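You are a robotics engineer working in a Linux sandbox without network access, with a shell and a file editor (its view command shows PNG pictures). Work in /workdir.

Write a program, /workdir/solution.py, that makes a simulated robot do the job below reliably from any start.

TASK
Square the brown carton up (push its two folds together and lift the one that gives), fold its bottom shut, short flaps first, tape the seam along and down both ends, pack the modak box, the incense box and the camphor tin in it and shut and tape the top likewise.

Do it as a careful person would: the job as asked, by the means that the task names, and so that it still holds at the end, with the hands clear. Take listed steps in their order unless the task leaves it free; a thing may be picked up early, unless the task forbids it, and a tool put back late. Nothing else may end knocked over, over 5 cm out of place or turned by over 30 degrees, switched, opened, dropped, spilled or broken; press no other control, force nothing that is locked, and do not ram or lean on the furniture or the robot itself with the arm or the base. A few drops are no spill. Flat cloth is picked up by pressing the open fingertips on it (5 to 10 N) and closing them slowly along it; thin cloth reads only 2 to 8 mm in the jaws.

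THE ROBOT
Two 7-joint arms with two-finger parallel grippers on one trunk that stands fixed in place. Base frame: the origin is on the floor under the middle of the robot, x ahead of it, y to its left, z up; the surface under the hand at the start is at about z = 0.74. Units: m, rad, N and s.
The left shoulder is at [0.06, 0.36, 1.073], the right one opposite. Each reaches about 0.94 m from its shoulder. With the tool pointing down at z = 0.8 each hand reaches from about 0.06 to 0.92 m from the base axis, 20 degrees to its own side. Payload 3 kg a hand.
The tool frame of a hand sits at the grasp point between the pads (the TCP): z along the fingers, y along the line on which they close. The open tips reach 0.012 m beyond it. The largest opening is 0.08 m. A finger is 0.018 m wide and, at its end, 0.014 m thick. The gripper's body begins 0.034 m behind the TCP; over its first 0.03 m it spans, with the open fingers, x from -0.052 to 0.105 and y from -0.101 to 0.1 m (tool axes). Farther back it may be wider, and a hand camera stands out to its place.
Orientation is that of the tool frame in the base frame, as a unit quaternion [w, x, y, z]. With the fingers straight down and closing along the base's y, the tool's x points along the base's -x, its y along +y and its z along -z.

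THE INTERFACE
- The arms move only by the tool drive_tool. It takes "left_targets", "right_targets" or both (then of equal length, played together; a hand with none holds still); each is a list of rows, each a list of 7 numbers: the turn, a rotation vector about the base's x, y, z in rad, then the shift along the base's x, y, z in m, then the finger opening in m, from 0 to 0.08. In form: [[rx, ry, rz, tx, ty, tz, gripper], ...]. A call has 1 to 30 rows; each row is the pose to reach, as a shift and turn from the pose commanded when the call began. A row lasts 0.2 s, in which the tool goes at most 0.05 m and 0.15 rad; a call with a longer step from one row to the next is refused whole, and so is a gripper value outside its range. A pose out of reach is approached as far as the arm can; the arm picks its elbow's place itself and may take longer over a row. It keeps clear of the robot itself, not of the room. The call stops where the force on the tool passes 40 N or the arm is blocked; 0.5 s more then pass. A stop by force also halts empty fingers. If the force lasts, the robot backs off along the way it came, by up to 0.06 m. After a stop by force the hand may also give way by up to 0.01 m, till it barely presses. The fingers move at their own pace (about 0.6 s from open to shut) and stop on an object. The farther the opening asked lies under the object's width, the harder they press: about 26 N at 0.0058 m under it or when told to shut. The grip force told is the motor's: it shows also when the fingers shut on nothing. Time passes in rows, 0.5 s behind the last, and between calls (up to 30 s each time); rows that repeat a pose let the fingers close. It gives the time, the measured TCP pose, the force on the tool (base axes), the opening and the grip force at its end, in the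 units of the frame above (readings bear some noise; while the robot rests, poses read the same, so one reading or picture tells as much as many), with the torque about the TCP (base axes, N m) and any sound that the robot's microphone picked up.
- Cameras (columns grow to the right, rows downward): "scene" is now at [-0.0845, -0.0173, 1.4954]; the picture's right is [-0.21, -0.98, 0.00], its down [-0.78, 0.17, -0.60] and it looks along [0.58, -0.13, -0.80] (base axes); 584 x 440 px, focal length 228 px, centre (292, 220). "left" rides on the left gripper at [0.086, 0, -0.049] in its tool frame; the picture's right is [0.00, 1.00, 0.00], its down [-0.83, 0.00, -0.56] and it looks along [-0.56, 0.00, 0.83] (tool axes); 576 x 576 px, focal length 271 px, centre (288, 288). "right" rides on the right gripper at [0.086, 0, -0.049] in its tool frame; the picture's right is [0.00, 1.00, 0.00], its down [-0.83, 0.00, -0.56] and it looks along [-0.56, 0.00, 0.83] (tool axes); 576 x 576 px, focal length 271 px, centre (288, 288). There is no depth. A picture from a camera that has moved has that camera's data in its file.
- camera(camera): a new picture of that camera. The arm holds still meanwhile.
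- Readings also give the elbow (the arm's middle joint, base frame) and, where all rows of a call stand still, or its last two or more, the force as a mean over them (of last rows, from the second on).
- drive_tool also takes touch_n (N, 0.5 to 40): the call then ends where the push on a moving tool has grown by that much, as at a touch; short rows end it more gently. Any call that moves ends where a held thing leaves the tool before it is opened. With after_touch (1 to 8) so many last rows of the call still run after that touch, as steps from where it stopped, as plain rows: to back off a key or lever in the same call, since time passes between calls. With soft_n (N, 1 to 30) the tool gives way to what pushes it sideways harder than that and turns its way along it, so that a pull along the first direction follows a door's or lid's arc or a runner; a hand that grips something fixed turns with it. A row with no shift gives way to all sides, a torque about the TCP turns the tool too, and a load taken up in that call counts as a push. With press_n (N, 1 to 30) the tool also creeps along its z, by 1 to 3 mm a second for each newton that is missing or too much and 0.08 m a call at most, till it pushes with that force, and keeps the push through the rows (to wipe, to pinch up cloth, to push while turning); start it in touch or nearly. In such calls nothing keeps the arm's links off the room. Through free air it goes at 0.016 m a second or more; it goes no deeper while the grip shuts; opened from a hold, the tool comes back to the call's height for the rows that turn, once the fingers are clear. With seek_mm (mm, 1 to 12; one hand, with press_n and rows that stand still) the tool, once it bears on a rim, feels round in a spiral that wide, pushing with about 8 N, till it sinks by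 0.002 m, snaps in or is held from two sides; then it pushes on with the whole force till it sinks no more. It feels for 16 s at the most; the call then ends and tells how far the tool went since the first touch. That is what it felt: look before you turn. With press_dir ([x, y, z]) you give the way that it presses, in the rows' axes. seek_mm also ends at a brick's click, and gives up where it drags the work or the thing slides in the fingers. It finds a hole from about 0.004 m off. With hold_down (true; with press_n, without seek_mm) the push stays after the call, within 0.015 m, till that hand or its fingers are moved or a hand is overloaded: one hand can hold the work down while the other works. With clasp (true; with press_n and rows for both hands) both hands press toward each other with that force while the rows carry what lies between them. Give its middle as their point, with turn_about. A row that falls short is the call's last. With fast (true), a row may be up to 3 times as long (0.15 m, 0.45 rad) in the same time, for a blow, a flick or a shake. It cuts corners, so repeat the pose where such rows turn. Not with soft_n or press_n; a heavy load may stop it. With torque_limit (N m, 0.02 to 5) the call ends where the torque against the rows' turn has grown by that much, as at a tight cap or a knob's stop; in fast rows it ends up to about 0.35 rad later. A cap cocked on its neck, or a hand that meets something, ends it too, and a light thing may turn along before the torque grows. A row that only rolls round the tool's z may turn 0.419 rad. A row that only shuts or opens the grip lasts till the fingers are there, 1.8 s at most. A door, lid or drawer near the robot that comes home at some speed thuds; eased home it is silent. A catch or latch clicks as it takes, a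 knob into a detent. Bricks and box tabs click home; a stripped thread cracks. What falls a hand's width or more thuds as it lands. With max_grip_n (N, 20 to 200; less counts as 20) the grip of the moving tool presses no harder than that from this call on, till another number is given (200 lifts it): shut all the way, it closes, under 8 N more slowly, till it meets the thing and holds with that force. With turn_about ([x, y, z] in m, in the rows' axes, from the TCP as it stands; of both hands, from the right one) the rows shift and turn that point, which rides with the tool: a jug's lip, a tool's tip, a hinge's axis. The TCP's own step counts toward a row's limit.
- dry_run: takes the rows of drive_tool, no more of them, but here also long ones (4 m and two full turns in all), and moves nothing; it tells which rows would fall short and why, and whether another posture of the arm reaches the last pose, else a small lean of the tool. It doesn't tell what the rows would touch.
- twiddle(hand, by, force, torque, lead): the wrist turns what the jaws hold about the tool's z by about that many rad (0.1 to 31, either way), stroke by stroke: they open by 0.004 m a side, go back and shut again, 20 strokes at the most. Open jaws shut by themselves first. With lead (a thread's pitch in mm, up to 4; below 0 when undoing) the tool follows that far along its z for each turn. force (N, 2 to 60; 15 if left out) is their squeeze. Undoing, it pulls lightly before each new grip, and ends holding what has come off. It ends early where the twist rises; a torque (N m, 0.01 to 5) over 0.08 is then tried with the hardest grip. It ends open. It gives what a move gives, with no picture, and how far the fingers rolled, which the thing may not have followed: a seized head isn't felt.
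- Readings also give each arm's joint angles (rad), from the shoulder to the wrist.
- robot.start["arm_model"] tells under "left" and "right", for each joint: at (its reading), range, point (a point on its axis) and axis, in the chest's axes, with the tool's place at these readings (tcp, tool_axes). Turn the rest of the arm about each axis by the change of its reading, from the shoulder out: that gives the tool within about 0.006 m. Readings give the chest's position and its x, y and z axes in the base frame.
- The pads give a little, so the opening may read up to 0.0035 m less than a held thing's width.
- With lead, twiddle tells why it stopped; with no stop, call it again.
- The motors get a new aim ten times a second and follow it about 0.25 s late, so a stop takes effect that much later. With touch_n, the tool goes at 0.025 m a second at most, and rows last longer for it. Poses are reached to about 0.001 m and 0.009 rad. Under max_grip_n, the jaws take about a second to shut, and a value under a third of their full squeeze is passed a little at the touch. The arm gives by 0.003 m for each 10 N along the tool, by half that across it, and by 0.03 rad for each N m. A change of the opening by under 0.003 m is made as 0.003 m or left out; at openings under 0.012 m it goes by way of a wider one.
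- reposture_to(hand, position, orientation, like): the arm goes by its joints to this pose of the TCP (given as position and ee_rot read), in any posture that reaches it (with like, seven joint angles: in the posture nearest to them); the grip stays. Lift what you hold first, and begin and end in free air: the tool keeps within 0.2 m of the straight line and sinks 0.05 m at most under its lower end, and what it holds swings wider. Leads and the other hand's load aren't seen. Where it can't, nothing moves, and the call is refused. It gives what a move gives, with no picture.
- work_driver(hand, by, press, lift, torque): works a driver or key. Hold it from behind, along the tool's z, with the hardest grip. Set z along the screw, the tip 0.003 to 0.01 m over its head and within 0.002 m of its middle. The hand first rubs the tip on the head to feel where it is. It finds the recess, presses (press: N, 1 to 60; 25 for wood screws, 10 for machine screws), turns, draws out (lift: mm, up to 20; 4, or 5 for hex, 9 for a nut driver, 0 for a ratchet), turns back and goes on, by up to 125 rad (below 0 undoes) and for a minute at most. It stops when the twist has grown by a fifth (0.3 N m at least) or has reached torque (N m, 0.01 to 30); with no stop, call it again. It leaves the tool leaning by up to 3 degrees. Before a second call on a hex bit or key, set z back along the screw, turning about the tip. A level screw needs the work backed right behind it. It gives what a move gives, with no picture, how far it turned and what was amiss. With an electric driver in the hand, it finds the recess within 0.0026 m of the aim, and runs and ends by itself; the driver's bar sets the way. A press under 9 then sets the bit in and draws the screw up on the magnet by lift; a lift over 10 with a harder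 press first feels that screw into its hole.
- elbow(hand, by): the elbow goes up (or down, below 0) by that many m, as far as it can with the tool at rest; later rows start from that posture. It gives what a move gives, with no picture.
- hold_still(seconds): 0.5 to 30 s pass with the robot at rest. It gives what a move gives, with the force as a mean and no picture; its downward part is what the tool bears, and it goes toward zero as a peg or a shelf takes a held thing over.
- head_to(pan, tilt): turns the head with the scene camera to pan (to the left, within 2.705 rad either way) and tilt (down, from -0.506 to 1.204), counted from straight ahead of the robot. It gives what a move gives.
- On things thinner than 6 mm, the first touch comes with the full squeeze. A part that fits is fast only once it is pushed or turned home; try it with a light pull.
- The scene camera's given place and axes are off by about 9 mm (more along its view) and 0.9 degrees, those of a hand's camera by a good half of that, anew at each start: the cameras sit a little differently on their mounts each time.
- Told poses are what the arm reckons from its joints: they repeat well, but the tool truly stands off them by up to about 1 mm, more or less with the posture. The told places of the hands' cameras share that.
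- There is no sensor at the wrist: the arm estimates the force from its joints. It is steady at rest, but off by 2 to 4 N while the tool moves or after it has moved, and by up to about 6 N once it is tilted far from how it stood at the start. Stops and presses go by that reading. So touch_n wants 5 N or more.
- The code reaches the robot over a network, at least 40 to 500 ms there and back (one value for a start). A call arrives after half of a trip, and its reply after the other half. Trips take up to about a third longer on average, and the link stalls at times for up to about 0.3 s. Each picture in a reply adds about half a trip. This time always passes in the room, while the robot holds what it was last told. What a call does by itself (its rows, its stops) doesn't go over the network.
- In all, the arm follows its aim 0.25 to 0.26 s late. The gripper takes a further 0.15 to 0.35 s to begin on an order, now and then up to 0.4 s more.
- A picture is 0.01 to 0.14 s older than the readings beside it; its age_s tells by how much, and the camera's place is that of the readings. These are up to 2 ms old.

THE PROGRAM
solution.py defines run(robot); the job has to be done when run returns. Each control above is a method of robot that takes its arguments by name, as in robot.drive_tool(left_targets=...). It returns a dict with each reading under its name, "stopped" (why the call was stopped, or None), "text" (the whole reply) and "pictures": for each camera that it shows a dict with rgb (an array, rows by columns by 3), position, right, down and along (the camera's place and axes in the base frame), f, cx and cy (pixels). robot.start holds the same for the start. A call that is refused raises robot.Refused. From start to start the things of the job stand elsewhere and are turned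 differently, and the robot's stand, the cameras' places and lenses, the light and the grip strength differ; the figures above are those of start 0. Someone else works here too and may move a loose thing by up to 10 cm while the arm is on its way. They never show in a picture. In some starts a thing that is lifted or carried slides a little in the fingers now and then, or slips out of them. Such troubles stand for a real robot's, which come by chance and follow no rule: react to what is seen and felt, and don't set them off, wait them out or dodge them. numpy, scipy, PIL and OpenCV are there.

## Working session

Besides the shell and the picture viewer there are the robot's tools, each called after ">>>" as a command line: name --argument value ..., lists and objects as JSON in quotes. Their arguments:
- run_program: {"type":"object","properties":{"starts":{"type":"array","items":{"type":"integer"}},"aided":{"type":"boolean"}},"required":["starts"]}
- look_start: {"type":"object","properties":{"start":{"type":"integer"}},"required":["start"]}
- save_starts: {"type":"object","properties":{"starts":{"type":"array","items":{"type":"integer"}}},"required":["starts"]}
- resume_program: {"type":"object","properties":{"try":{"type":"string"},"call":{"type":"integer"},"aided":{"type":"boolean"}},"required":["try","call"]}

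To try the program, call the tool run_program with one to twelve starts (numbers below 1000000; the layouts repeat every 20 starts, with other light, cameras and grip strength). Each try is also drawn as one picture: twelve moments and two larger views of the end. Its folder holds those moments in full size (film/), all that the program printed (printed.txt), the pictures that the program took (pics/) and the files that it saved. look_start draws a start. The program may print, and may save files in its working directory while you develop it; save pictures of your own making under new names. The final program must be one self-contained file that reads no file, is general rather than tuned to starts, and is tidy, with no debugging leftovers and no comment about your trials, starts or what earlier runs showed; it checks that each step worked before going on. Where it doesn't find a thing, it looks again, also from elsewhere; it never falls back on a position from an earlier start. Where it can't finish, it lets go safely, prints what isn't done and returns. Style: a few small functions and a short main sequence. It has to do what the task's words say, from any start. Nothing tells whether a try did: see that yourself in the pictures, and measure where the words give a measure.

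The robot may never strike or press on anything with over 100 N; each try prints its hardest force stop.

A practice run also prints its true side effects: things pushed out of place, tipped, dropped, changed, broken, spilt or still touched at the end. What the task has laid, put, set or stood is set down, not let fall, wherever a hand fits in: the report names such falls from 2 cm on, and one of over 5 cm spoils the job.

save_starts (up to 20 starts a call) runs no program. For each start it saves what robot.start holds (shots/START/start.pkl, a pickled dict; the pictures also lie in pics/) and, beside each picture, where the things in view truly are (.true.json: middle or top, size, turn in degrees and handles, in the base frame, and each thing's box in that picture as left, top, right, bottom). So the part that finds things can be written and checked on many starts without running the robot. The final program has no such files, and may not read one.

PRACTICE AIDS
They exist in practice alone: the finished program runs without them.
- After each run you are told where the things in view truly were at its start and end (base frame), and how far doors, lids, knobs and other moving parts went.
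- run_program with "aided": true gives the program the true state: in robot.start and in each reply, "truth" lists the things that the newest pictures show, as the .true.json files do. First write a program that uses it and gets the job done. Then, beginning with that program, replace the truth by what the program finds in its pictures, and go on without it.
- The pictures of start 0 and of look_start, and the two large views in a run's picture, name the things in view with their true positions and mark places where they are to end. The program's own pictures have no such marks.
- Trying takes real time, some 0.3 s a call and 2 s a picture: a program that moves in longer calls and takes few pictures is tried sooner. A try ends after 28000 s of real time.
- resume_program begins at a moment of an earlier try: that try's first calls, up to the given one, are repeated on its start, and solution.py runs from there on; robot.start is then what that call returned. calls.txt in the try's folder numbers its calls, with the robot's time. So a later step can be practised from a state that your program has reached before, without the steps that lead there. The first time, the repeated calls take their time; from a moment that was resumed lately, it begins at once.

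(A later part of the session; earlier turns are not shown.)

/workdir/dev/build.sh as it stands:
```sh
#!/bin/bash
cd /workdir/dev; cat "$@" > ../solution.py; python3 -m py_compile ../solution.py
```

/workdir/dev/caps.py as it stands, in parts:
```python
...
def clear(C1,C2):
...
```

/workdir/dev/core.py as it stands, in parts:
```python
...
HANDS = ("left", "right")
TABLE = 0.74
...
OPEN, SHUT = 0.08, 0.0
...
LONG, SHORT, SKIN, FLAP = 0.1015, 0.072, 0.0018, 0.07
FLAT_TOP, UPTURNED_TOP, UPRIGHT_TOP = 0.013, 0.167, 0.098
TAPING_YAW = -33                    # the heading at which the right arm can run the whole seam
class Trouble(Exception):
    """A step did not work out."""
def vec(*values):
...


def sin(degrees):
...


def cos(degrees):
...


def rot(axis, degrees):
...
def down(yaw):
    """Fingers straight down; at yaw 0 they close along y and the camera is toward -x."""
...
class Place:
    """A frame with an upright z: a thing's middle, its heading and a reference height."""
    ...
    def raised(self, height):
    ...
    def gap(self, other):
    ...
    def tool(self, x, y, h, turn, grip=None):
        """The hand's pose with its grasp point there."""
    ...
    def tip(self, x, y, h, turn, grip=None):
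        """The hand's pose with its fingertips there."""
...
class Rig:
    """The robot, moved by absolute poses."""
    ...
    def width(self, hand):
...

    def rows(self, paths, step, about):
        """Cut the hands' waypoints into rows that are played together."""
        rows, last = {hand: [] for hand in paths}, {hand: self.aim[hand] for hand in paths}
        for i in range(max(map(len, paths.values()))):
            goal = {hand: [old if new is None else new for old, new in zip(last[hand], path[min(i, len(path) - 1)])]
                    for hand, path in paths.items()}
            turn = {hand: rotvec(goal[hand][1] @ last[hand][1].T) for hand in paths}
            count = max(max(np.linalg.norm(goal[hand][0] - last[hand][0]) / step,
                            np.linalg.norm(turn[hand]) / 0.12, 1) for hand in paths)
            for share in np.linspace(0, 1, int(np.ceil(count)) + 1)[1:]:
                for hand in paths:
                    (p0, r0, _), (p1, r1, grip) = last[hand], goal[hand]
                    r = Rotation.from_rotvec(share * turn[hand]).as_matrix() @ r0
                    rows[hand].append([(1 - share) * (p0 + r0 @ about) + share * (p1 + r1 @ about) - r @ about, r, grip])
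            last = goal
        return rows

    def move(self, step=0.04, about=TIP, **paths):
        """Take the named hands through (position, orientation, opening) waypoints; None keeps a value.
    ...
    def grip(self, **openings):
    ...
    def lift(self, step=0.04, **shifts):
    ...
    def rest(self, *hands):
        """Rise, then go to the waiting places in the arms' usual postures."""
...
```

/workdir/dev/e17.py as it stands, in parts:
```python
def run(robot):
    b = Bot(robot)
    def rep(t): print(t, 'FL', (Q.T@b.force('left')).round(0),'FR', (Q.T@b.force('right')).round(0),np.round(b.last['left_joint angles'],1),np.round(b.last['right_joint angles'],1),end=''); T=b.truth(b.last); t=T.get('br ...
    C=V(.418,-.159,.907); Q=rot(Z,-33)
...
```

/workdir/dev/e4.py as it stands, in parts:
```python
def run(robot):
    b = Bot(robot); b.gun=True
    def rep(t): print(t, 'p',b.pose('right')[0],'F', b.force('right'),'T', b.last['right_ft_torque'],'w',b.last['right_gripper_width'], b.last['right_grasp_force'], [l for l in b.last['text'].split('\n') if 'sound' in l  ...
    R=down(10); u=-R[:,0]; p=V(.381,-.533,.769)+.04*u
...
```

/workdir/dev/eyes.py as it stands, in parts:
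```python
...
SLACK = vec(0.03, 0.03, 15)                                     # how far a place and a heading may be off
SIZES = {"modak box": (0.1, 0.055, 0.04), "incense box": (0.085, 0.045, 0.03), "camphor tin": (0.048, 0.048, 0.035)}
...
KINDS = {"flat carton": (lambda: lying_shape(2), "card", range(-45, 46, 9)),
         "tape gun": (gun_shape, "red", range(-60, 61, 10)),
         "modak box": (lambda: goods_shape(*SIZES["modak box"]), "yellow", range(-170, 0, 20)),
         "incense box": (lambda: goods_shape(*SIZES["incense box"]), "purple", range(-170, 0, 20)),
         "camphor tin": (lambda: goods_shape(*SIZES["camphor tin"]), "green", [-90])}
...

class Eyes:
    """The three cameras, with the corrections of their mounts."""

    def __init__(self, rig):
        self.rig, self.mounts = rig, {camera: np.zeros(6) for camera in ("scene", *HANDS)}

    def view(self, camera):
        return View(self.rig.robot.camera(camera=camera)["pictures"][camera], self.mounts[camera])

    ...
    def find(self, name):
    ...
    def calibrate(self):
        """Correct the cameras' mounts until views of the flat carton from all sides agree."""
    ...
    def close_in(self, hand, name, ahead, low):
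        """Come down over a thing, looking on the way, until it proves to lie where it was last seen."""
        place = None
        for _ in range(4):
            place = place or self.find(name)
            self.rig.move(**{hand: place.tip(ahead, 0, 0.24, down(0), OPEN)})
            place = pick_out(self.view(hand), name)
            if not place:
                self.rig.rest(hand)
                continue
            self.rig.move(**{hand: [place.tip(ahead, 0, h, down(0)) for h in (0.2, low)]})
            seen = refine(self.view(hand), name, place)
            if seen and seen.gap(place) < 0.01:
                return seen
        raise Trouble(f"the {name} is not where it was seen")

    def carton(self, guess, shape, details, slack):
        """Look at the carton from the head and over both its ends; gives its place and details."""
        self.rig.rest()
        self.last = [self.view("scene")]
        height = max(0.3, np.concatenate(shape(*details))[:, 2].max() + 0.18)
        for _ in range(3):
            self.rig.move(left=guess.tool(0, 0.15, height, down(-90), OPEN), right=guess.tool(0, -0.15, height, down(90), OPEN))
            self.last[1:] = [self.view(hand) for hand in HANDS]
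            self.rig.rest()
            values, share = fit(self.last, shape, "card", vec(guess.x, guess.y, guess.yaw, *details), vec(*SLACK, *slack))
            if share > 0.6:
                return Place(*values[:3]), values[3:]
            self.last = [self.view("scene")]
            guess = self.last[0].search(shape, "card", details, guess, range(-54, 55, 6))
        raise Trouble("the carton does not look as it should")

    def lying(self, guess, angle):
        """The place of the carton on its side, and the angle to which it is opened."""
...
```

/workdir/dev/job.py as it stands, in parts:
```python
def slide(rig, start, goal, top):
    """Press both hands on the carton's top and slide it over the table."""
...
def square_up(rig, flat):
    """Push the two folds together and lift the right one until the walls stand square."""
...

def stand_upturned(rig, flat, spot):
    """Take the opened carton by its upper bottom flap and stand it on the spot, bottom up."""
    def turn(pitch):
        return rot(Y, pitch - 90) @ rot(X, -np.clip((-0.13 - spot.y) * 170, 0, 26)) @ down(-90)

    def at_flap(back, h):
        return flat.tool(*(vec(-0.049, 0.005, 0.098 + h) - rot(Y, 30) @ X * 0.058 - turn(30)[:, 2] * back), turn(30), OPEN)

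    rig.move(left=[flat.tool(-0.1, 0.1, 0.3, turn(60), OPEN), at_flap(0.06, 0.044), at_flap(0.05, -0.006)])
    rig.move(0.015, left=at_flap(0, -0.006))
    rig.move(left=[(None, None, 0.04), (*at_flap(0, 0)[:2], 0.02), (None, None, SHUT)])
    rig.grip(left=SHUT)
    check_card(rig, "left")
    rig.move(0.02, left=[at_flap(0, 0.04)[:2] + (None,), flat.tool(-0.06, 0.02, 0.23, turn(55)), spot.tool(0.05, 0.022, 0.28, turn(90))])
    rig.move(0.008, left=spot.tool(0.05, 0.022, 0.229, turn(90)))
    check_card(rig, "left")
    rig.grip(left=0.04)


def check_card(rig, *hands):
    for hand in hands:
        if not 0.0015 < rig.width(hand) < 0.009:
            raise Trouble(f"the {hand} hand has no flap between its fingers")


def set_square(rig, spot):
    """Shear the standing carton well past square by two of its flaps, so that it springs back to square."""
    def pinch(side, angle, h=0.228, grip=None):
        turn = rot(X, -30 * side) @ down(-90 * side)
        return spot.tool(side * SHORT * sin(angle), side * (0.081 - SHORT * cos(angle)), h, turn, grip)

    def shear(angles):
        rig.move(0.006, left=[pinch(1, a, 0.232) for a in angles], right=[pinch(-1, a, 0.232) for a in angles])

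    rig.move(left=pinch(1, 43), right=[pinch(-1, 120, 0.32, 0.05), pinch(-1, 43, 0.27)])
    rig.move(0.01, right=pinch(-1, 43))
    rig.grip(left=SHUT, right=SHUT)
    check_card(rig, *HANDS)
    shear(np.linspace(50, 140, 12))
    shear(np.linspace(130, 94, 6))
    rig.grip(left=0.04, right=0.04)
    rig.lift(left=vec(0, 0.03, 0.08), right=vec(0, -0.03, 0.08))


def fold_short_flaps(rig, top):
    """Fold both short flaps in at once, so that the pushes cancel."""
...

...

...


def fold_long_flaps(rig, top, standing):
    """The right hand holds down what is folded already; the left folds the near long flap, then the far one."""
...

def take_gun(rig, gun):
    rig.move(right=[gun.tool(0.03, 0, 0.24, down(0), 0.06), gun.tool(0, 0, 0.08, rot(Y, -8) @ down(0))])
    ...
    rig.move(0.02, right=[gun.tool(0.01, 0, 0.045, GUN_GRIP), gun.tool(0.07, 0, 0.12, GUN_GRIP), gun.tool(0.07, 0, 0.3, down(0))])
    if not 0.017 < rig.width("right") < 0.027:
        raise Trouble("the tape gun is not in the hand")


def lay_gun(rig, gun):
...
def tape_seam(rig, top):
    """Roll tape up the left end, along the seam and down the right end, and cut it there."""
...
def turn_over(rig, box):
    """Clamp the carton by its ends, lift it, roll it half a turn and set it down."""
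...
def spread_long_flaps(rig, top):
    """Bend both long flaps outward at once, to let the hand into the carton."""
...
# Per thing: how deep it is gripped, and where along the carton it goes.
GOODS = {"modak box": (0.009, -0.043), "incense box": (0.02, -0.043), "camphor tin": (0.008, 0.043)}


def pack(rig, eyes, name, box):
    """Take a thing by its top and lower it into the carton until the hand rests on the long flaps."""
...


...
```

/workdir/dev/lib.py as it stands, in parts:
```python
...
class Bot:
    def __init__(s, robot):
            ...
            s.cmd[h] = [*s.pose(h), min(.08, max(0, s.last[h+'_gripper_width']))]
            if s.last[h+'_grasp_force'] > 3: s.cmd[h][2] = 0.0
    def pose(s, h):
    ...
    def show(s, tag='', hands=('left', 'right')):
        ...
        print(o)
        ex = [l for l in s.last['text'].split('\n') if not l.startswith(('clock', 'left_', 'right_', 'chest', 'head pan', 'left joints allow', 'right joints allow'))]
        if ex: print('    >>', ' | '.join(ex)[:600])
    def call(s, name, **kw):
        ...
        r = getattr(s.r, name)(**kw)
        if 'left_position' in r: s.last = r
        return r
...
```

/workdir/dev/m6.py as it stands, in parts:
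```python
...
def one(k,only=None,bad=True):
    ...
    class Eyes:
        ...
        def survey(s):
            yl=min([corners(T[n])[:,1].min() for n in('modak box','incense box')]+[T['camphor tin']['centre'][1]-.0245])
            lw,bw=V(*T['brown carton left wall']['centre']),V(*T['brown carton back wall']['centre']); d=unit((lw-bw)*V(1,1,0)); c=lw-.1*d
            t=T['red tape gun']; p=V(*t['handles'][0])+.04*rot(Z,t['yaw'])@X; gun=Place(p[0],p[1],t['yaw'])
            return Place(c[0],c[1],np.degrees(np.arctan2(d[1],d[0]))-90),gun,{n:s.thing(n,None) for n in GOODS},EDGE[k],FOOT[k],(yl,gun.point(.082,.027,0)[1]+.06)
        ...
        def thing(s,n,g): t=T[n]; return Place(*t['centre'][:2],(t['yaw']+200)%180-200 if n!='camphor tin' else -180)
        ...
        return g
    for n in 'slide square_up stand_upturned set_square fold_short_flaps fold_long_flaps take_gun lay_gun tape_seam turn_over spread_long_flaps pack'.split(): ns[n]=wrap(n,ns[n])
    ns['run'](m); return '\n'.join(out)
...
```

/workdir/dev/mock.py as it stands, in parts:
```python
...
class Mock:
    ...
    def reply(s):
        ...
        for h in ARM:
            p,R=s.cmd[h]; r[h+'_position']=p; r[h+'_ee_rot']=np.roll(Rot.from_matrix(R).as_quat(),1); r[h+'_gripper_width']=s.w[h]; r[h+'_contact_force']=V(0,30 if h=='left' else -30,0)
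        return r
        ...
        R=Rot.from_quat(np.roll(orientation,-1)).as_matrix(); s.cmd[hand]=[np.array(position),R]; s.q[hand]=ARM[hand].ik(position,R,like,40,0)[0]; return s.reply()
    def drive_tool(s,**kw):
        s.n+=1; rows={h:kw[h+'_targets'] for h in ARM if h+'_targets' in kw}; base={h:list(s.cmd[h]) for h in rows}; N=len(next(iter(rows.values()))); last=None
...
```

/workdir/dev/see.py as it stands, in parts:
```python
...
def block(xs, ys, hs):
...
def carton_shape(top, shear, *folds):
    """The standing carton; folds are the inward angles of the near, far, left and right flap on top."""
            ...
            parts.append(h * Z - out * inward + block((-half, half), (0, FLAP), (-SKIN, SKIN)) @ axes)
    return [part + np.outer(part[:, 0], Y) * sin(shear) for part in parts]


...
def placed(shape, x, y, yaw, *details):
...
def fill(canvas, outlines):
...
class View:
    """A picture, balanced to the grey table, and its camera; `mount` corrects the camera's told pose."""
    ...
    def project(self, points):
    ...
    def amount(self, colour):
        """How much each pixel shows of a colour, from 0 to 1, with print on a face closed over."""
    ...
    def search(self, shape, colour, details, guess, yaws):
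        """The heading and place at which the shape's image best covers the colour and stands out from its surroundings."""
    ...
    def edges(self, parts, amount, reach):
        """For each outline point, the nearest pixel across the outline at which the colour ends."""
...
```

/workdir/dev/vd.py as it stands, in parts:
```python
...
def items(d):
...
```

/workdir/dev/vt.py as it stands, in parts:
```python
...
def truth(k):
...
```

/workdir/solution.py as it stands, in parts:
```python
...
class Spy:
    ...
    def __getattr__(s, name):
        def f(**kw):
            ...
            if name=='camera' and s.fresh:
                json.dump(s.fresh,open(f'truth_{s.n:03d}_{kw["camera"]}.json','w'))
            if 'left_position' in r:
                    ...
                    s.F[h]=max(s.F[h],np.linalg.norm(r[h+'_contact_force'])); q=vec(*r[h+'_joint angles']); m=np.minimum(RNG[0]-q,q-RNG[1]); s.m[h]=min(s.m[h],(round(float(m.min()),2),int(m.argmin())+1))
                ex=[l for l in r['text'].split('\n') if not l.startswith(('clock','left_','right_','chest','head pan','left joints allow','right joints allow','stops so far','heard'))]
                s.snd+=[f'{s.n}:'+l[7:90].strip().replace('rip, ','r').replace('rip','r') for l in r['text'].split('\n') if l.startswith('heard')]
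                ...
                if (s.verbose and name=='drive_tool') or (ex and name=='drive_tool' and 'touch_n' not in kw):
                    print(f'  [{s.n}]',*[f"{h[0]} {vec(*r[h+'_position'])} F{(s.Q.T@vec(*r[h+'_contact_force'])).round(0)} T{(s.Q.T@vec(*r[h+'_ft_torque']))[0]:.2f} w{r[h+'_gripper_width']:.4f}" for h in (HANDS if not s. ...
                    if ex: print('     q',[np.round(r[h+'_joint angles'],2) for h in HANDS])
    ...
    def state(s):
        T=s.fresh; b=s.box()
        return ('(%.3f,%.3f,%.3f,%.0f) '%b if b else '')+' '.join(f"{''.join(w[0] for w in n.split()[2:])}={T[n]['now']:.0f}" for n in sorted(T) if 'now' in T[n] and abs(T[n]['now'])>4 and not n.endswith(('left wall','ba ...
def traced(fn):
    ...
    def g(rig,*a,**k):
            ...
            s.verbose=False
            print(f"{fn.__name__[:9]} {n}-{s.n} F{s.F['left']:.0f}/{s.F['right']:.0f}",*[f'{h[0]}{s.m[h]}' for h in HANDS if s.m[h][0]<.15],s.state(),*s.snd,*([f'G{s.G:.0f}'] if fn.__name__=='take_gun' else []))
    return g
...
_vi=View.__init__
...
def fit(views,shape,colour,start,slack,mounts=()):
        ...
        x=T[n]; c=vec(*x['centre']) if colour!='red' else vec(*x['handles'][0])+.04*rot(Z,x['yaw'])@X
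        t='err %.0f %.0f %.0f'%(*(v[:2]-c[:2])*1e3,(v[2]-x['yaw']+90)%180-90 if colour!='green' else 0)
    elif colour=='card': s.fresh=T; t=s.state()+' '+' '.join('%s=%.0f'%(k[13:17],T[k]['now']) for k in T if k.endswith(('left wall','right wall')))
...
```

View /workdir/pics/a.png

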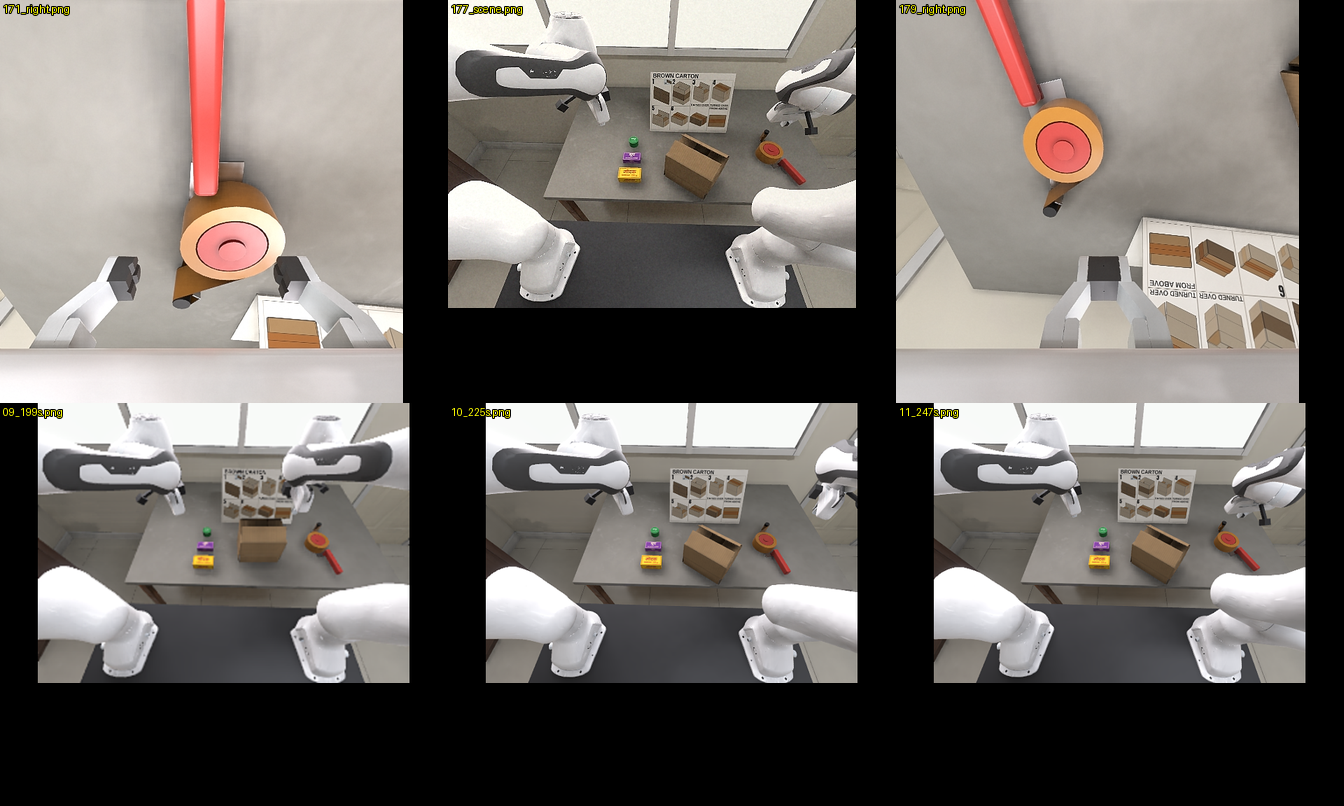

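```bash
cd /workdir/dev; python3 - <<'EOT'
s=open('see.py').read()
s=s.replace("    return [part + np.outer(part[:, 0], Y) * sin(shear) for part in parts]","    return [part @ [vec(cos(shear), sin(shear), 0), Y, Z] for part in parts]")
open('see.py','w').write(s)

s=open('eyes.py').read()
a=s.index('    def carton(self')
s=s[:a]+'''    def carton(self, guess, states):
        """Look at the carton from the head and over both its ends, and tell which of the states it is in."""
        for _ in range(3):
            self.rig.rest()
            self.rig.move(left=guess.tool(0, 0.15, 0.4, down(-90), OPEN), right=guess.tool(0, -0.15, 0.4, down(90), OPEN))
            views = [self.view(camera) for camera in self.mounts]
            found = [Carton(views, guess, *state) for state in states]
            if max(carton.share for carton in found) < 0.7:
                found += [Carton(views, None, *state) for state in states]
            guess = max(found, key=lambda carton: carton.share)
            if guess.share > 0.6:
                return guess
        raise Trouble("the carton does not look as it should")
'''
a=s.index('class Eyes:')
s=s[:a]+'''class Carton(Place):
    """The carton as fitted to views, starting from a state: the height of its top and its shape's details."""

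    def __init__(self, views, guess, top, *details):
        shape = lying_shape if top == FLAT_TOP else lambda *details: carton_shape(top, *details)
        guess = guess or views[0].search(shape, "card", details, Place(0.45, -0.15), range(-60, 61, 8))
        values, self.share = fit(views, shape, "card", vec(guess.x, guess.y, guess.yaw, *details),
                                 vec(*SLACK, 8, *[15] * (len(details) - 1)))
        super().__init__(*values[:3])
        self.views, self.top, self.folds = views, top, values[4:]
        self.angle = values[3] + (0 if top == FLAT_TOP else 90)

    def at(self, place):
        return self.gap(place) < 0.015 and abs(self.yaw - place.yaw) < 4

    def content(self, name):
        """The largest area that shows in a thing's colour through the carton's opening."""
        rim, areas = self.origin + block((-SHORT, SHORT), (-LONG, LONG), [self.top]) @ self.axes.T, []
        for view in self.views[1:]:
            opening = fill(np.zeros_like(view.hue), [view.project(rim)])
            areas.append(((view.amount(KINDS[name][1]) > 0.9) * opening).sum() / opening.sum() * 4 * SHORT * LONG)
        return max(areas)

    def taped(self):
        return True


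'''+s[a:]
s=s.replace('''        place = None
        for _ in range(4):''','''        place = None
        self.rig.rest()
        for _ in range(4):''')
open('eyes.py','w').write(s)

s=open('job.py').read()
a=s.index('def stand_upturned'); b=s.index('def check_card')
s=s[:a]+'''def stand_upturned(rig, lying, spot):
    """Take the opened carton by its upper bottom flap and stand it on the spot, bottom up."""
    edge = vec(-0.049, 0.148 - 0.141 * cos(lying.angle), 0.009 + 0.141 * sin(lying.angle))

    def turn(pitch):
        return rot(Y, pitch - 90) @ rot(X, -np.clip((-0.13 - spot.y) * 170, 0, 26)) @ down(-90)

    def at_flap(back, h):
        return lying.tool(*(edge + h * Z - rot(Y, 30) @ X * 0.058 - turn(30)[:, 2] * back), turn(30), OPEN)

    rig.rest("right")
    rig.move(left=[lying.tool(-0.1, 0.13, 0.3, turn(60), OPEN), at_flap(0.06, 0.044), at_flap(0.05, -0.006)])
    rig.move(0.015, left=at_flap(0, -0.006))
    rig.move(left=[(None, None, 0.04), (*at_flap(0, 0)[:2], 0.02), (None, None, SHUT)])
    rig.grip(left=SHUT)
    check_card(rig, "left")
    rig.move(0.02, left=[at_flap(0, 0.04)[:2] + (None,), lying.tool(-0.06, 0.053, 0.23, turn(55)), spot.tool(0.05, 0.022, 0.28, turn(90))])
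    rig.move(0.008, left=spot.tool(0.05, 0.022, 0.229, turn(90)))
    rig.grip(left=0.04)
    rig.move(0.02, left=(rig.aim["left"][0] - 0.06 * turn(90)[:, 2], None, None))


'''+s[b:]
a=s.index('def set_square'); b=s.index('def fold_short_flaps')
s=s[:a]+'''def set_square(rig, box):
    """Shear the standing carton well past square by two of its flaps, so that it springs back to square."""
    def pinch(side, angle, h=0.228, grip=None):
        turn = rot(X, -30 * side) @ down(-90 * side)
        return box.tool(side * SHORT * sin(angle), side * (0.081 - SHORT * cos(angle)), h, turn, grip)

    def play(step, angles, *how):
        rig.move(step, left=[pinch(1, a, *how) for a in angles], right=[pinch(-1, a, *how) for a in angles])

    beyond = 142 if box.angle < 75 else 142 + (90 - box.angle) if box.angle < 90 else 44
    play(0.04, [box.angle], 0.28, 0.05)
    play(0.01, [box.angle])
    rig.grip(left=SHUT, right=SHUT)
    check_card(rig, *HANDS)
    play(0.006, np.linspace(box.angle, beyond, 13)[1:], 0.232)
    play(0.006, np.linspace(beyond, 90 + (beyond - 90) / 13, 7)[1:], 0.232)
    rig.grip(left=0.04, right=0.04)
    rig.lift(left=vec(0, 0.03, 0.08), right=vec(0, -0.03, 0.08))


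'''+s[b:]
s=s.replace('''    if not 0.017 < rig.width("right") < 0.027:
        raise Trouble("the tape gun is not in the hand")''','''    if not rig.holds("right"):
        raise Trouble("the tape gun is not in the hand")''')
a=s.index('def pack(rig')
s=s[:a]+'''def pack(rig, name, thing, box):
    """Take a thing by its top and lower it into the carton until the hand rests on the long flaps."""
    (_, width, height), (depth, along) = SIZES[name], GOODS[name]
    rig.move(left=thing.tip(0, 0, 0.06, down(0), width + 0.014))
    rig.grip(left=width + 0.014)
    rig.move(0.012, left=thing.tip(0, 0, height - depth, down(0)))
    rig.grip(left=SHUT)
    rig.move(left=thing.tip(0, 0, 0.25, down(0)))
    if abs(rig.width("left") - width) > 0.005:
        raise Trouble(f"the {name} is not in the hand")
    turn = down(-90 if along < 0 else -250)
    rig.move(left=[box.tip(0, along / 2, 0.25, down(-90 if along < 0 else -170)), box.tip(0, along, 0.25, turn), box.tip(0, along, 0.12, turn)])
    rig.move(0.008, left=box.tip(0, along, 0.049, turn))
    rig.grip(left=width + 0.008)
    rig.move(0.02, left=box.tip(0, along, 0.25, turn))


def lay_out(places):
    """Where the carton is opened, stands and is taped, and where the gun waits: clear of all things and on the table."""
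    corners = {name: np.concatenate(placed(KINDS[name][0], place.x, place.y, place.yaw)) for name, place in places.items()}
    near, far = min(points[:, 0].min() for points in corners.values()), corners["flat carton"][:, 0].max()
    left, right = min(corners[name][:, 1].min() for name in GOODS), corners["tape gun"][:, 1].max() + 0.022
    x, y = max(near + 0.1, np.clip(far - 0.12, 0.44, 0.46)), min(-0.12, max(left - 0.21, (left + right) / 2 - 0.02))
    gun = places["tape gun"]
    return (Place(max(x, 0.46), y), Place(x, y),
            Place(max(near + 0.05, np.clip(far - 0.2, 0.38, 0.42)), np.clip(y, -0.2, -0.17), TAPING_YAW),
            Place(gun.x, gun.y - np.clip(right - y + 0.26, 0, 0.04), gun.yaw))


# The states that the carton passes through: the height of its top, its shear and its upper flaps' folds.
LYING = [(FLAT_TOP, 2), (FLAT_TOP, 38)]
CLOSING = [(0, 0, 0, 0), (0, 0, 53, 53), (50, 0, 88, 88), (50, 50, 88, 88), (90, 90, 90, 90)]
UPTURNED = [(UPTURNED_TOP, 0, *folds) for folds in CLOSING]
UPRIGHT = [(UPRIGHT_TOP, 0, *folds) for folds in [(-48, -48, 0, 0), (-48, -48, 53, 53), (50, -48, 88, 88), *CLOSING]]
SKEWED = [(UPTURNED_TOP, -52, 0, 0, 0, 0)]


class Job:
    """Each step judges the carton as last seen: it gives True when nothing is left to do, else it does the next thing."""

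    def __init__(self, robot):
        self.rig = Rig(robot)
        self.eyes = Eyes(self.rig)
        self.box = self.expected = self.thing = None

    def complete(self, step, states, *arguments):
        """Act and look in turn until the step is done; after a mishap, get the hands clear and go on from what is seen."""
        mishaps = []
        for _ in range(10):
            self.expected = self.box
            try:
                if step(*arguments):
                    return
            except (Trouble, self.rig.robot.Refused) as trouble:
                mishaps.append(str(trouble))
                note("MISHAP", trouble)
                self.let_go()
                if len(mishaps) > 3:
                    break
            if states:
                self.box = self.eyes.carton(self.expected, states)
        raise Trouble("; ".join(mishaps) or "it does not come right")

    def let_go(self):
        """Put back what the hands carry, open them and get them clear."""
        rig = self.rig
        if rig.holds("right"):
            rig.lift(0.01, left=0.1 * Z, right=0.1 * Z)
            rig.rest("left")
            lay_gun(rig, self.gun_spot)
        if rig.holds("left"):
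            place, h = self.thing
            rig.lift(0.02, left=Z * max(0, TABLE + 0.26 - rig.aim["left"][0][2]))
            rig.move(left=[place.tip(0, 0, 0.25, down(-100)), place.tip(0, 0, 0.25, down(0)), place.tip(0, 0, 0.07, down(0))])
            rig.move(0.008, left=place.tip(0, 0, h + 0.002, down(0)))
        rig.grip(**{hand: min(OPEN, rig.width(hand) + 0.014) for hand in HANDS})
        rig.rest()

    def survey(self):
        self.rig.rest()
        self.eyes.calibrate()
        places = {name: self.eyes.find(name) for name in KINDS}
        self.flat_spot, self.spot, self.taping_spot, self.gun_spot = lay_out(places)
        self.gun_home = places["tape gun"]
        self.box = self.eyes.carton(places["flat carton"], LYING)
        return True

    def slide_to(self, goal):
        self.expected = goal
        slide(self.rig, self.box, goal, self.box.top)

    def erect(self):
        box = self.box
        if box.top != FLAT_TOP:
            if abs(box.angle - 90) < 4:
                return True
            set_square(self.rig, box)
        elif box.angle > 25:
            self.expected = self.spot
            stand_upturned(self.rig, box, self.spot)
        elif box.at(self.flat_spot):
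            self.expected = Place(box.x, box.y - 0.035, box.yaw)
            square_up(self.rig, box)
        else:
            self.slide_to(self.flat_spot)

    def fold(self):
        box = self.box
        near, far, left, right = box.folds
        if min(near, far) > 30:
            return True
        if max(near, far) < 25 and min(left, right) < 30:
            fold_short_flaps(self.rig, box.raised(box.top))
        else:
            fold_long_flaps(self.rig, box.raised(box.top), near)

    def tape(self, gun_goal):
        box = self.box
        if min(box.folds[:2]) > 78 and box.taped():
            return True
        if box.at(self.taping_spot):
            take_gun(self.rig, self.eyes.close_in("right", "tape gun", 0.03, 0.12))
            tape_seam(self.rig, box.raised(box.top))
            lay_gun(self.rig, gun_goal)
        else:
            self.slide_to(self.taping_spot)

    def set_upright(self):
        box = self.box
        if box.top == UPRIGHT_TOP:
            if max(box.folds[:2]) < -30:
                return True
            spread_long_flaps(self.rig, box.raised(box.top))
        elif box.at(self.spot):
            turn_over(self.rig, box)
        else:
            self.slide_to(self.spot)

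    def put_in(self, name):
        note("content", name, self.box.content(name) * 1e4)
        if self.box.content(name) > 0.3 * SIZES[name][0] * SIZES[name][1]:
            return True
        self.thing = self.eyes.close_in("left", name, 0, 0.08), SIZES[name][2] - GOODS[name][0]
        pack(self.rig, name, self.thing[0], self.box)

    def tidy(self):
        self.rig.rest()
        gun = self.eyes.find("tape gun")
        if gun.gap(self.gun_home) < 0.025 and abs(gun.yaw - self.gun_home.yaw) < 15:
            return True
        take_gun(self.rig, self.eyes.close_in("right", "tape gun", 0.03, 0.12))
        lay_gun(self.rig, self.gun_home)


def run(robot):
    job = Job(robot)
    steps = {"find the things": lambda: job.complete(job.survey, None),
             "square up the carton": lambda: job.complete(job.erect, LYING + SKEWED + UPTURNED[:1]),
             "fold the bottom": lambda: job.complete(job.fold, UPTURNED),
             "tape the bottom": lambda: job.complete(job.tape, UPTURNED[3:], job.gun_spot),
             "turn the carton over": lambda: job.complete(job.set_upright, UPTURNED[4:] + UPRIGHT[:4]),
             **{f"pack the {name}": lambda name=name: job.complete(job.put_in, UPRIGHT[:1], name) for name in GOODS},
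             "fold the top": lambda: job.complete(job.fold, UPRIGHT),
             "tape the top": lambda: job.complete(job.tape, UPRIGHT[6:], job.gun_home),
             "put the tape gun back": lambda: job.complete(job.tidy, None)}
    for done, step in enumerate(steps.values()):
        try:
            step()
        except (Trouble, robot.Refused) as trouble:
            print(f"Stopped: {trouble}. Not done: {', '.join(list(steps)[done:])}.")
            return
    print("The carton is packed and taped.")
'''
open('job.py','w').write(s)

s=open('core.py').read()
s=s.replace('''    def rows(self''','''    def holds(self, hand):
        """Whether the shut fingers have more than a sheet of card between them."""
        return self.aim[hand][2] == SHUT and self.width(hand) > 0.015

    def rows(self''')
open('core.py','w').write(s)
EOT
cat > dbg.py <<'EOT'
# ---------------- development layer ----------------
import json, functools, time
np.set_printoptions(precision=3, suppress=True, linewidth=220)
RNG = vec(2.86,1.73,2.86,3.04,2.86,3.12,2.08), vec(-2.86,-1.73,-2.86,.1,-2.86,-.58,-3.65)
SPY=[]; LOG=open('log.txt','w')
def note(*a):
    print(*a,file=LOG,flush=True)
    if a[0]=='MISHAP': print(SPY[0].n,*[str(x)[:90] for x in a])
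class Spy:
    def __init__(s, robot): s.r=robot; s.Refused=robot.Refused; s.start=robot.start; s.n=0; s.T={}; s.reset(); s.verbose=False; s.Q=np.eye(3); s.G=0; s.held={}; s.take(robot.start); SPY.append(s)
    def reset(s): s.F={h:0 for h in HANDS}; s.m={h:(9,0) for h in HANDS}; s.snd=[]
    def take(s, r):
        T=r.get('truth'); T=T.get('things') if isinstance(T,dict) else T
        s.fresh={t['name']:t for t in T or []}; s.T.update(s.fresh)
    def __getattr__(s, name):
        def f(**kw):
            s.n+=1
            try: r=getattr(s.r,name)(**kw)
            except s.Refused as e: note('  REFUSED',s.n,name,e); raise
            s.take(r)
            if name=='camera' and s.fresh: json.dump(s.fresh,open(f'truth_{s.n:03d}_{kw["camera"]}.json','w'))
            if 'left_position' in r:
                for h in HANDS:
                    s.F[h]=max(s.F[h],np.linalg.norm(r[h+'_contact_force'])); q=vec(*r[h+'_joint angles']); m=np.minimum(RNG[0]-q,q-RNG[1]); s.m[h]=min(s.m[h],(round(float(m.min()),2),int(m.argmin())+1))
                    w=r[h+'_gripper_width']
                    if w>.015 and r[h+'_grasp_force']>10:
                        o=r[h+'_ee_rot']; R=Rotation.from_quat([*o[1:],o[0]]).as_matrix()
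                        for k,t in s.fresh.items():
                            if 'carton' in k: continue
                            d=np.concatenate([R.T@(vec(*p)-r[h+'_position']) for p in [t['centre'],*t.get('handles',[])]])*1e3
                            if np.linalg.norm(d[:3])<(130 if 'gun' in k else 40) and (k not in s.held or np.abs(d-s.held[k]).max()>3): s.held[k]=d; note('  held',s.n,k,d.round(0),'w%.4f'%w)
                ex=[l for l in r['text'].split('\n') if not l.startswith(('clock','left_','right_','chest','head pan','left joints allow','right joints allow','stops so far','heard'))]
                s.snd+=[f'{s.n}:'+l[7:90].strip().replace('rip, ','r').replace('rip','r') for l in r['text'].split('\n') if l.startswith('heard')]
                s.G=max(s.G,r['right_grasp_force'])
                if name=='drive_tool':
                    note('   .' if not ex else '  !!',f'[{s.n}]',*[f"{h[0]} {vec(*r[h+'_position'])} F{(s.Q.T@vec(*r[h+'_contact_force'])).round(0)} T{(s.Q.T@vec(*r[h+'_ft_torque']))[0]:.2f} w{r[h+'_gripper_width']:.4f}" for h in HANDS],s.state()[:50],' | '.join(ex)[:260],*[l[7:] for l in r['text'].split('\n') if l.startswith('heard')])
                    note('   q' if not ex else '  !q',*[np.round(r[h+'_joint angles'],2) for h in HANDS])
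            return r
        return f
    def box(s):
        T=s.fresh; W={n.split()[2]:vec(*t['centre']) for n,t in T.items() if n.endswith(' wall')}
        if 'left' in W and 'right' in W:
            d=W['left']-W['right']; c=(W['left']+W['right'])/2; return c[0],c[1],c[2],np.degrees(np.arctan2(d[1],d[0]))%180-90
        if 'brown carton' in T and W:
            t=T['brown carton']; yaw=(t['yaw']+180)%180-90; c=vec(*t['centre']); o=[w for w in W.values()]
            c=c+np.sign((o[0]-c)@rot(Z,yaw)@X)*.072*rot(Z,yaw)@X
            return c[0],c[1],c[2],yaw
    def state(s):
        T=s.fresh; b=s.box()
        return ('(%.3f,%.3f,%.3f,%.0f) '%b if b else '')+' '.join(f"{''.join(w[0] for w in n.split()[2:])}={T[n]['now']:.0f}" for n in sorted(T) if 'now' in T[n] and abs(T[n]['now'])>4 and not n.endswith(('left wall','back wall')))
def traced(fn):
    @functools.wraps(fn)
    def g(rig,*a,**k):
        s=rig.robot; s.reset(); n=s.n; s.Q=next((p.axes for p in a if isinstance(p,Place)),np.eye(3))
        try: return fn(rig,*a,**k)
        finally:
            note(f"{fn.__name__[:9]} {n}-{s.n} F{s.F['left']:.0f}/{s.F['right']:.0f}",*[f'{h[0]}{s.m[h]}' for h in HANDS if s.m[h][0]<.15],*s.snd,*([f'G{s.G:.0f}'] if fn.__name__=='take_gun' else []))
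    return g
for _n in 'slide square_up stand_upturned set_square fold_short_flaps fold_long_flaps take_gun lay_gun tape_seam turn_over spread_long_flaps pack'.split(): globals()[_n]=traced(globals()[_n])
_fit=fit; _vi=View.__init__; _ec=Eyes.carton; _ci=Carton.__init__; ALT=[]
def _vinit(s,p,m): _vi(s,p,m); s.rgb=p['rgb']; s.n=SPY[0].n; s.truth=dict(SPY[0].fresh)
View.__init__=_vinit
def fit(views,shape,colour,start,slack,mounts=()):
    v,q=_fit(views,shape,colour,start,slack,mounts); t=''; T={k:x for w in views for k,x in w.truth.items()}
    n={'yellow':'modak box','purple':'incense box','green':'camphor tin','red':'red tape gun'}.get(colour)
    if n in T:
        x=T[n]; c=vec(*x['centre']) if colour!='red' else vec(*x['handles'][0])+.04*rot(Z,x['yaw'])@X
        t='err %.0f %.0f %.0f'%(*(v[:2]-c[:2])*1e3,(v[2]-x['yaw']+90)%180-90 if colour!='green' else 0)
    if len(views)!=3: note(f'  see {views[-1].n} {colour}{len(views)} {v[0]:.3f} {v[1]:.3f} {v[2]:.1f} q{q:.2f}',t,*[(m*[1e3,1e3,1e3,57.3,57.3,57.3]).round(1) for m in mounts])
    else: ALT.append((q,placed(shape,*v)))
    return v,q
def _carton(e,guess,states):
    ALT.clear(); s=SPY[0]; c=None
    try: c=_ec(e,guess,states); return c
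    finally:
        if c:
            s.fresh={k:x for w in c.views for k,x in w.truth.items()}; parts=max(ALT,key=lambda a:a[0])[1]; ims=[]
            note(f'  box {s.n} {c.x:.3f} {c.y:.3f} {c.yaw:.1f} top{c.top} a{c.angle:.0f}',c.folds.round(0),'q',*['%.0f'%(100*q) for q,_ in ALT],s.state())
            for w in c.views:
                im=w.rgb.copy(); k,_,tt,f=w.edges(parts,w.amount('card'),.004); P=w.project(k@np.concatenate(parts))
                for p,a,g in zip(P,tt,f): cv2.circle(im,tuple(np.int32(p+.5)),1,(0,255,0) if g and np.linalg.norm(p-a)<1.5 else (0,0,255) if g else (255,0,0),-1)
                m=np.int32(np.clip(P.mean(0),150,(im.shape[1]-150,im.shape[0]-150))) if len(P) else (200,200); ims.append(im[m[1]-150:m[1]+150,m[0]-150:m[0]+150])
            cv2.imwrite(f'see_{s.n:03d}.png',np.hstack(ims)[...,::-1])
            json.dump(dict(place=[c.x,c.y,c.yaw],top=c.top,angle=c.angle,folds=c.folds.tolist(),mounts=[w.mount.tolist() for w in c.views],pos=[w.position.tolist() for w in c.views]),open(f'see_{s.n:03d}.json','w'))
            np.savez_compressed(f'see_{s.n:03d}.npz',**{f'{k}{i}':v for i,w in enumerate(c.views) for k,v in dict(rgb=w.rgb,axes=w.axes,f=w.f,c=w.centre).items()}) if len(c.folds) and (min(c.folds[:2])>70 or max(c.folds[:2])<-30) else 0
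        else: note('  box FAILED',s.n,*['%.0f'%(100*q) for q,_ in ALT])
Eyes.carton=_carton
EOT
cat > tail.py <<'EOT'
_run=run
def run(robot):
    spy=Spy(robot); _run(spy); note('END',spy.n)
    for c in('scene','left','right'): spy.camera(camera=c)
EOT
./build.sh core.py see.py eyes.py job.py dbg.py tail.py; cat mock.py | head -70; cat m6.py
```

```text
import sys,numpy as np
from caps import ARM,caps,SG,Rot,V,unit,rv
def seg(A,B,r,C,D,s):
    # all pairs capsule distance
    t=np.linspace(0,1,7)[None,:,None]; P=A[:,None]+(B-A)[:,None]*t; E=D-C
    d=P[:,:,None]-C[None,None]; u=np.clip((d*E).sum(-1)/(E*E).sum(-1),0,1)
    return np.linalg.norm(d-u[...,None]*E,axis=-1).min(1)-r[:,None]-s[None]
def arr(C,keep=None):
    n=[k for k in C if keep is None or k in keep]; return n,np.array([C[k][0] for k in n]),np.array([C[k][1] for k in n]),np.array([C[k][2] for k in n])
def clr(C1,C2,k1=None,k2=None):
    n,*a=arr(C1,k1); m,*b=arr(C2,k2); D=seg(*a,*b); i,j=np.unravel_index(D.argmin(),D.shape); return round(float(D[i,j]),3),n[i],m[j]
E=unit(V(.193,0,.265))
class Mock:
    def __init__(s,ns,foot=.59):
        s.ns=ns; s.foot=foot; s.gun=None; s.q={h:ARM[h].ik(*ns['REST'][h][:2],ns['REST'][h][2],20,0)[0] for h in ARM}; s.cmd={h:list(ns['REST'][h][:2]) for h in ARM}; s.w={h:.08 for h in ARM}; s.n=0; s.reset(); s.start=s.reply(); s.log=False
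    def reset(s): s.m={h:(9,) for h in ARM}; s.e={h:(0,) for h in ARM}; s.c=(9,); s.l=(9,); s.sc=(9,)
    def reply(s):
        r={'stopped':None,'text':''}
        for h in ARM:
            p,R=s.cmd[h]; r[h+'_position']=p; r[h+'_ee_rot']=np.roll(Rot.from_matrix(R).as_quat(),1); r[h+'_gripper_width']=s.w[h]; r[h+'_contact_force']=V(0,30 if h=='left' else -30,0)
        return r
    def reposture_to(s,hand,position,orientation,like):
        R=Rot.from_quat(np.roll(orientation,-1)).as_matrix(); s.cmd[hand]=[np.array(position),R]; s.q[hand]=ARM[hand].ik(position,R,like,40,0)[0]; return s.reply()
    def drive_tool(s,**kw):
        s.n+=1; rows={h:kw[h+'_targets'] for h in ARM if h+'_targets' in kw}; base={h:list(s.cmd[h]) for h in rows}; N=len(next(iter(rows.values()))); last=None
        for i in range(N):
            mv=0
            for h in rows:
                r=rows[h][i]; p=base[h][0]+r[3:6]; R=Rot.from_rotvec(r[:3]).as_matrix()@base[h][1]; s.cmd[h]=[p,R]; s.w[h]=r[6]
                p0,R0=ARM[h].fk(s.q[h])[:2]; mv=max(mv,np.linalg.norm(p-p0)/.02,np.linalg.norm(rv(R@R0.T))/.08)
            if mv<1 and i<N-1: continue
            for h in rows:
                s.q[h],e,m=ARM[h].ik(*s.cmd[h],s.q[h],it=10 if mv<1.6 else 12,null=.005); A=ARM[h]; mm=np.minimum(s.q[h]-A.rng[:,0],A.rng[:,1]-s.q[h]); mm[5]=min(mm[5],s.q[h][5]); m=mm.min()
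                s.m[h]=min(s.m[h],(round(float(m),2),'j%d'%(mm.argmin()+1),s.n)); s.e[h]=max(s.e[h],(round(float(e),3),s.n))
            C={h:caps(h,s.q[h],s.gun if h=='right' else None) for h in ARM}
            s.c=min(s.c,(*clr(C['left'],C['right'],None,[k for k in C['right'] if k!='nose']),s.n))
            for h in rows:
                n,A,B,r=arr(C[h]); P=np.r_[A,B]-V(s.foot,0,.74); d=P-np.clip(P@E,0,.328)[:,None]*E; d=np.hypot(d[:,0],d[:,2])-np.r_[r,r]; s.l=min(s.l,(round(float(d.min()),3),h[0]+'.'+n[d.argmin()%len(n)],s.n))
                s.sc=min(s.sc,(*clr(C[h],C[h],('base','sh','up'),('l6','l7','l7b','hand','cam','handle','roll','fb')),h[0],s.n))
        if s.log: print('  ',s.n,s.q['left'].round(2),s.q['right'].round(2),clr(C['left'],C['right']))
        return s.reply()
    def rep(s,tag):
        f=lambda t:' '.join(map(str,t))
        print(f"{tag:22s} L[{f(s.m['left'])}] R[{f(s.m['right'])}]",*[f'ERR{h[0]}[{f(s.e[h])}]' for h in ARM if s.e[h][0]>.002],f"arms[{f(s.c)}] leaf[{f(s.l)}] self[{f(s.sc)}]"); s.reset()
def load(*files):
    ns={}; exec('\n'.join(open('/workdir/dev/'+f).read() for f in files or('core.py','job.py')),ns)
    ns['check_card']=lambda *a:None; ns['Rig'].bear=lambda *a,**k:None; ns['Stroke'].press=lambda s,p,*a:s.roll(.003,p)
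    return ns
def trial(ns,tag,fn,foot=.59,log=False,gun=False):
    m=Mock(ns,foot); m.log=log; rig=ns['Rig'](m)
    if gun: m.gun=ns['GUN_GRIP'].T
    try: fn(rig)
    except ns['Trouble'] as e: print('T',e)
    m.rep(tag); return m
if __name__=='__main__':
    ns=load(); globals().update({k:v for k,v in ns.items() if k[0]!='_'})
    def f(rig): t=Place(.453,-.151,1.4,.907); fold_short_flaps(rig,t,(120,120)); rig.robot.rep('short'); fold_long_flaps(rig,t)
    trial(ns,'long',f,.665,True)
def family(h,p,R,q,n=6,d=.05,every=6):
    A=ARM[h]; out={0:A.ik(p,R,q,30,0)[0]}
    for sg in(1,-1):
        q=out[0].copy(); prev=None
        for i in range(1,n*every+1):
            p0,R0,P,Ax=A.fk(q); v=np.linalg.svd(np.vstack([np.cross(Ax,p0-P).T,Ax.T]))[2][-1]
            v=v*(sg*np.sign(v[0]) if prev is None else np.sign(v@prev)); prev=v; q=A.ik(p,R,q+d*v,4,0)[0]
            if i%every==0: out[sg*i//every]=q
    return dict(sorted(out.items()))
# whole job on real layouts in the mock
from mock import *
from lay2 import LAY,corners
import re
src=open('teyes.py').read(); T_={}; exec('\n'.join(src.split('\n')[:2]),T_); EDGE,FOOT=T_['EDGE'],T_['FOOT']
def one(k,only=None,bad=True):
    ns=load(); globals().update({a:v for a,v in ns.items() if a[0]!='_' and a not in('run',)})
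    T=LAY[k]; m=Mock(ns,FOOT[k]); out=[]
    class Eyes:
        def __init__(s,rig): s.rig=rig
        def survey(s):
            yl=min([corners(T[n])[:,1].min() for n in('modak box','incense box')]+[T['camphor tin']['centre'][1]-.0245])
            lw,bw=V(*T['brown carton left wall']['centre']),V(*T['brown carton back wall']['centre']); d=unit((lw-bw)*V(1,1,0)); c=lw-.1*d
            t=T['red tape gun']; p=V(*t['handles'][0])+.04*rot(Z,t['yaw'])@X; gun=Place(p[0],p[1],t['yaw'])
            return Place(c[0],c[1],np.degrees(np.arctan2(d[1],d[0]))-90),gun,{n:s.thing(n,None) for n in GOODS},EDGE[k],FOOT[k],(yl,gun.point(.082,.027,0)[1]+.06)
        def carton(s,g,top): return g
        def gun(s,g): return g
        def thing(s,n,g): t=T[n]; return Place(*t['centre'][:2],(t['yaw']+200)%180-200 if n!='camphor tin' else -180)
    ns['Eyes']=Eyes
    def wrap(n,fn):
        def g(rig,*a,**kw):
            m.reset(); m.gun=GUN_GRIP.T if n=='tape_seam' else None
            rig.width=lambda h:GOODS[a[0]][0][1] if n=='pack' else .022
            if only and n not in only: return
            fn(rig,*a,**kw)
            f=lambda t:' '.join(map(str,t)); P=[]
            for h in ARM:
                if m.m[h][0]<(-.1 if 'j6' in m.m[h] else .06): P.append(f'{h[0]}[{f(m.m[h])}]')
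                if m.e[h][0]>.002: P.append(f'ERR{h[0]}[{f(m.e[h])}]')
            if m.c[0]<-.001: P.append(f'arms[{f(m.c)}]')
            if m.l[0]<.015: P.append(f'leaf[{f(m.l)}]')
            if m.sc[0]<.03: P.append(f'self[{f(m.sc)}]')
            pl=[x for x in a if isinstance(x,Place)][-1]
            if P: out.append(f"{k:2d} {n[:12]:12s} ({pl.x:.2f},{pl.y:.2f},{pl.yaw:.0f},{pl.z:.2f}) "+' '.join(P))
        return g
    for n in 'slide square_up stand_upturned set_square fold_short_flaps fold_long_flaps take_gun lay_gun tape_seam turn_over spread_long_flaps pack'.split(): ns[n]=wrap(n,ns[n])
    ns['run'](m); return '\n'.join(out)
if __name__=='__main__':
    from multiprocessing import Pool
    from functools import partial
    ks=[int(a) for a in sys.argv[1:] if a.isdigit()] or range(20); only=[a for a in sys.argv[1:] if not a.isdigit()]
    with Pool(2) as p:
        for o in p.imap(partial(one,only=only),ks):
            if o: print(o)
```

```bash
cd /workdir/dev; sed -i 's/edge = vec(-0.049, 0.148 - 0.141 \* cos(lying.angle), 0.009 + /edge = vec(-0.049, 0.153 - 0.141 * cos(lying.angle), 0.011 + /' job.py
sed -i 's/return self.aim\[hand\]\[2\] == SHUT and self.width(hand) > 0.015/return self.now[hand + "_grasp_force"] > 5 and self.width(hand) > 0.015/; s/Whether the shut fingers have more than a sheet of card between them/Whether the fingers press on something thicker than card/' core.py
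./build.sh core.py see.py eyes.py job.py dbg.py tail.py; python3 -m pyflakes ../solution.py 2>&1 | head; grep -n "grasp_force" core.py; nproc
```

```text
python3.13: No module named pyflakes
108:        return self.now[hand + "_grasp_force"] > 5 and self.width(hand) > 0.015
2
```

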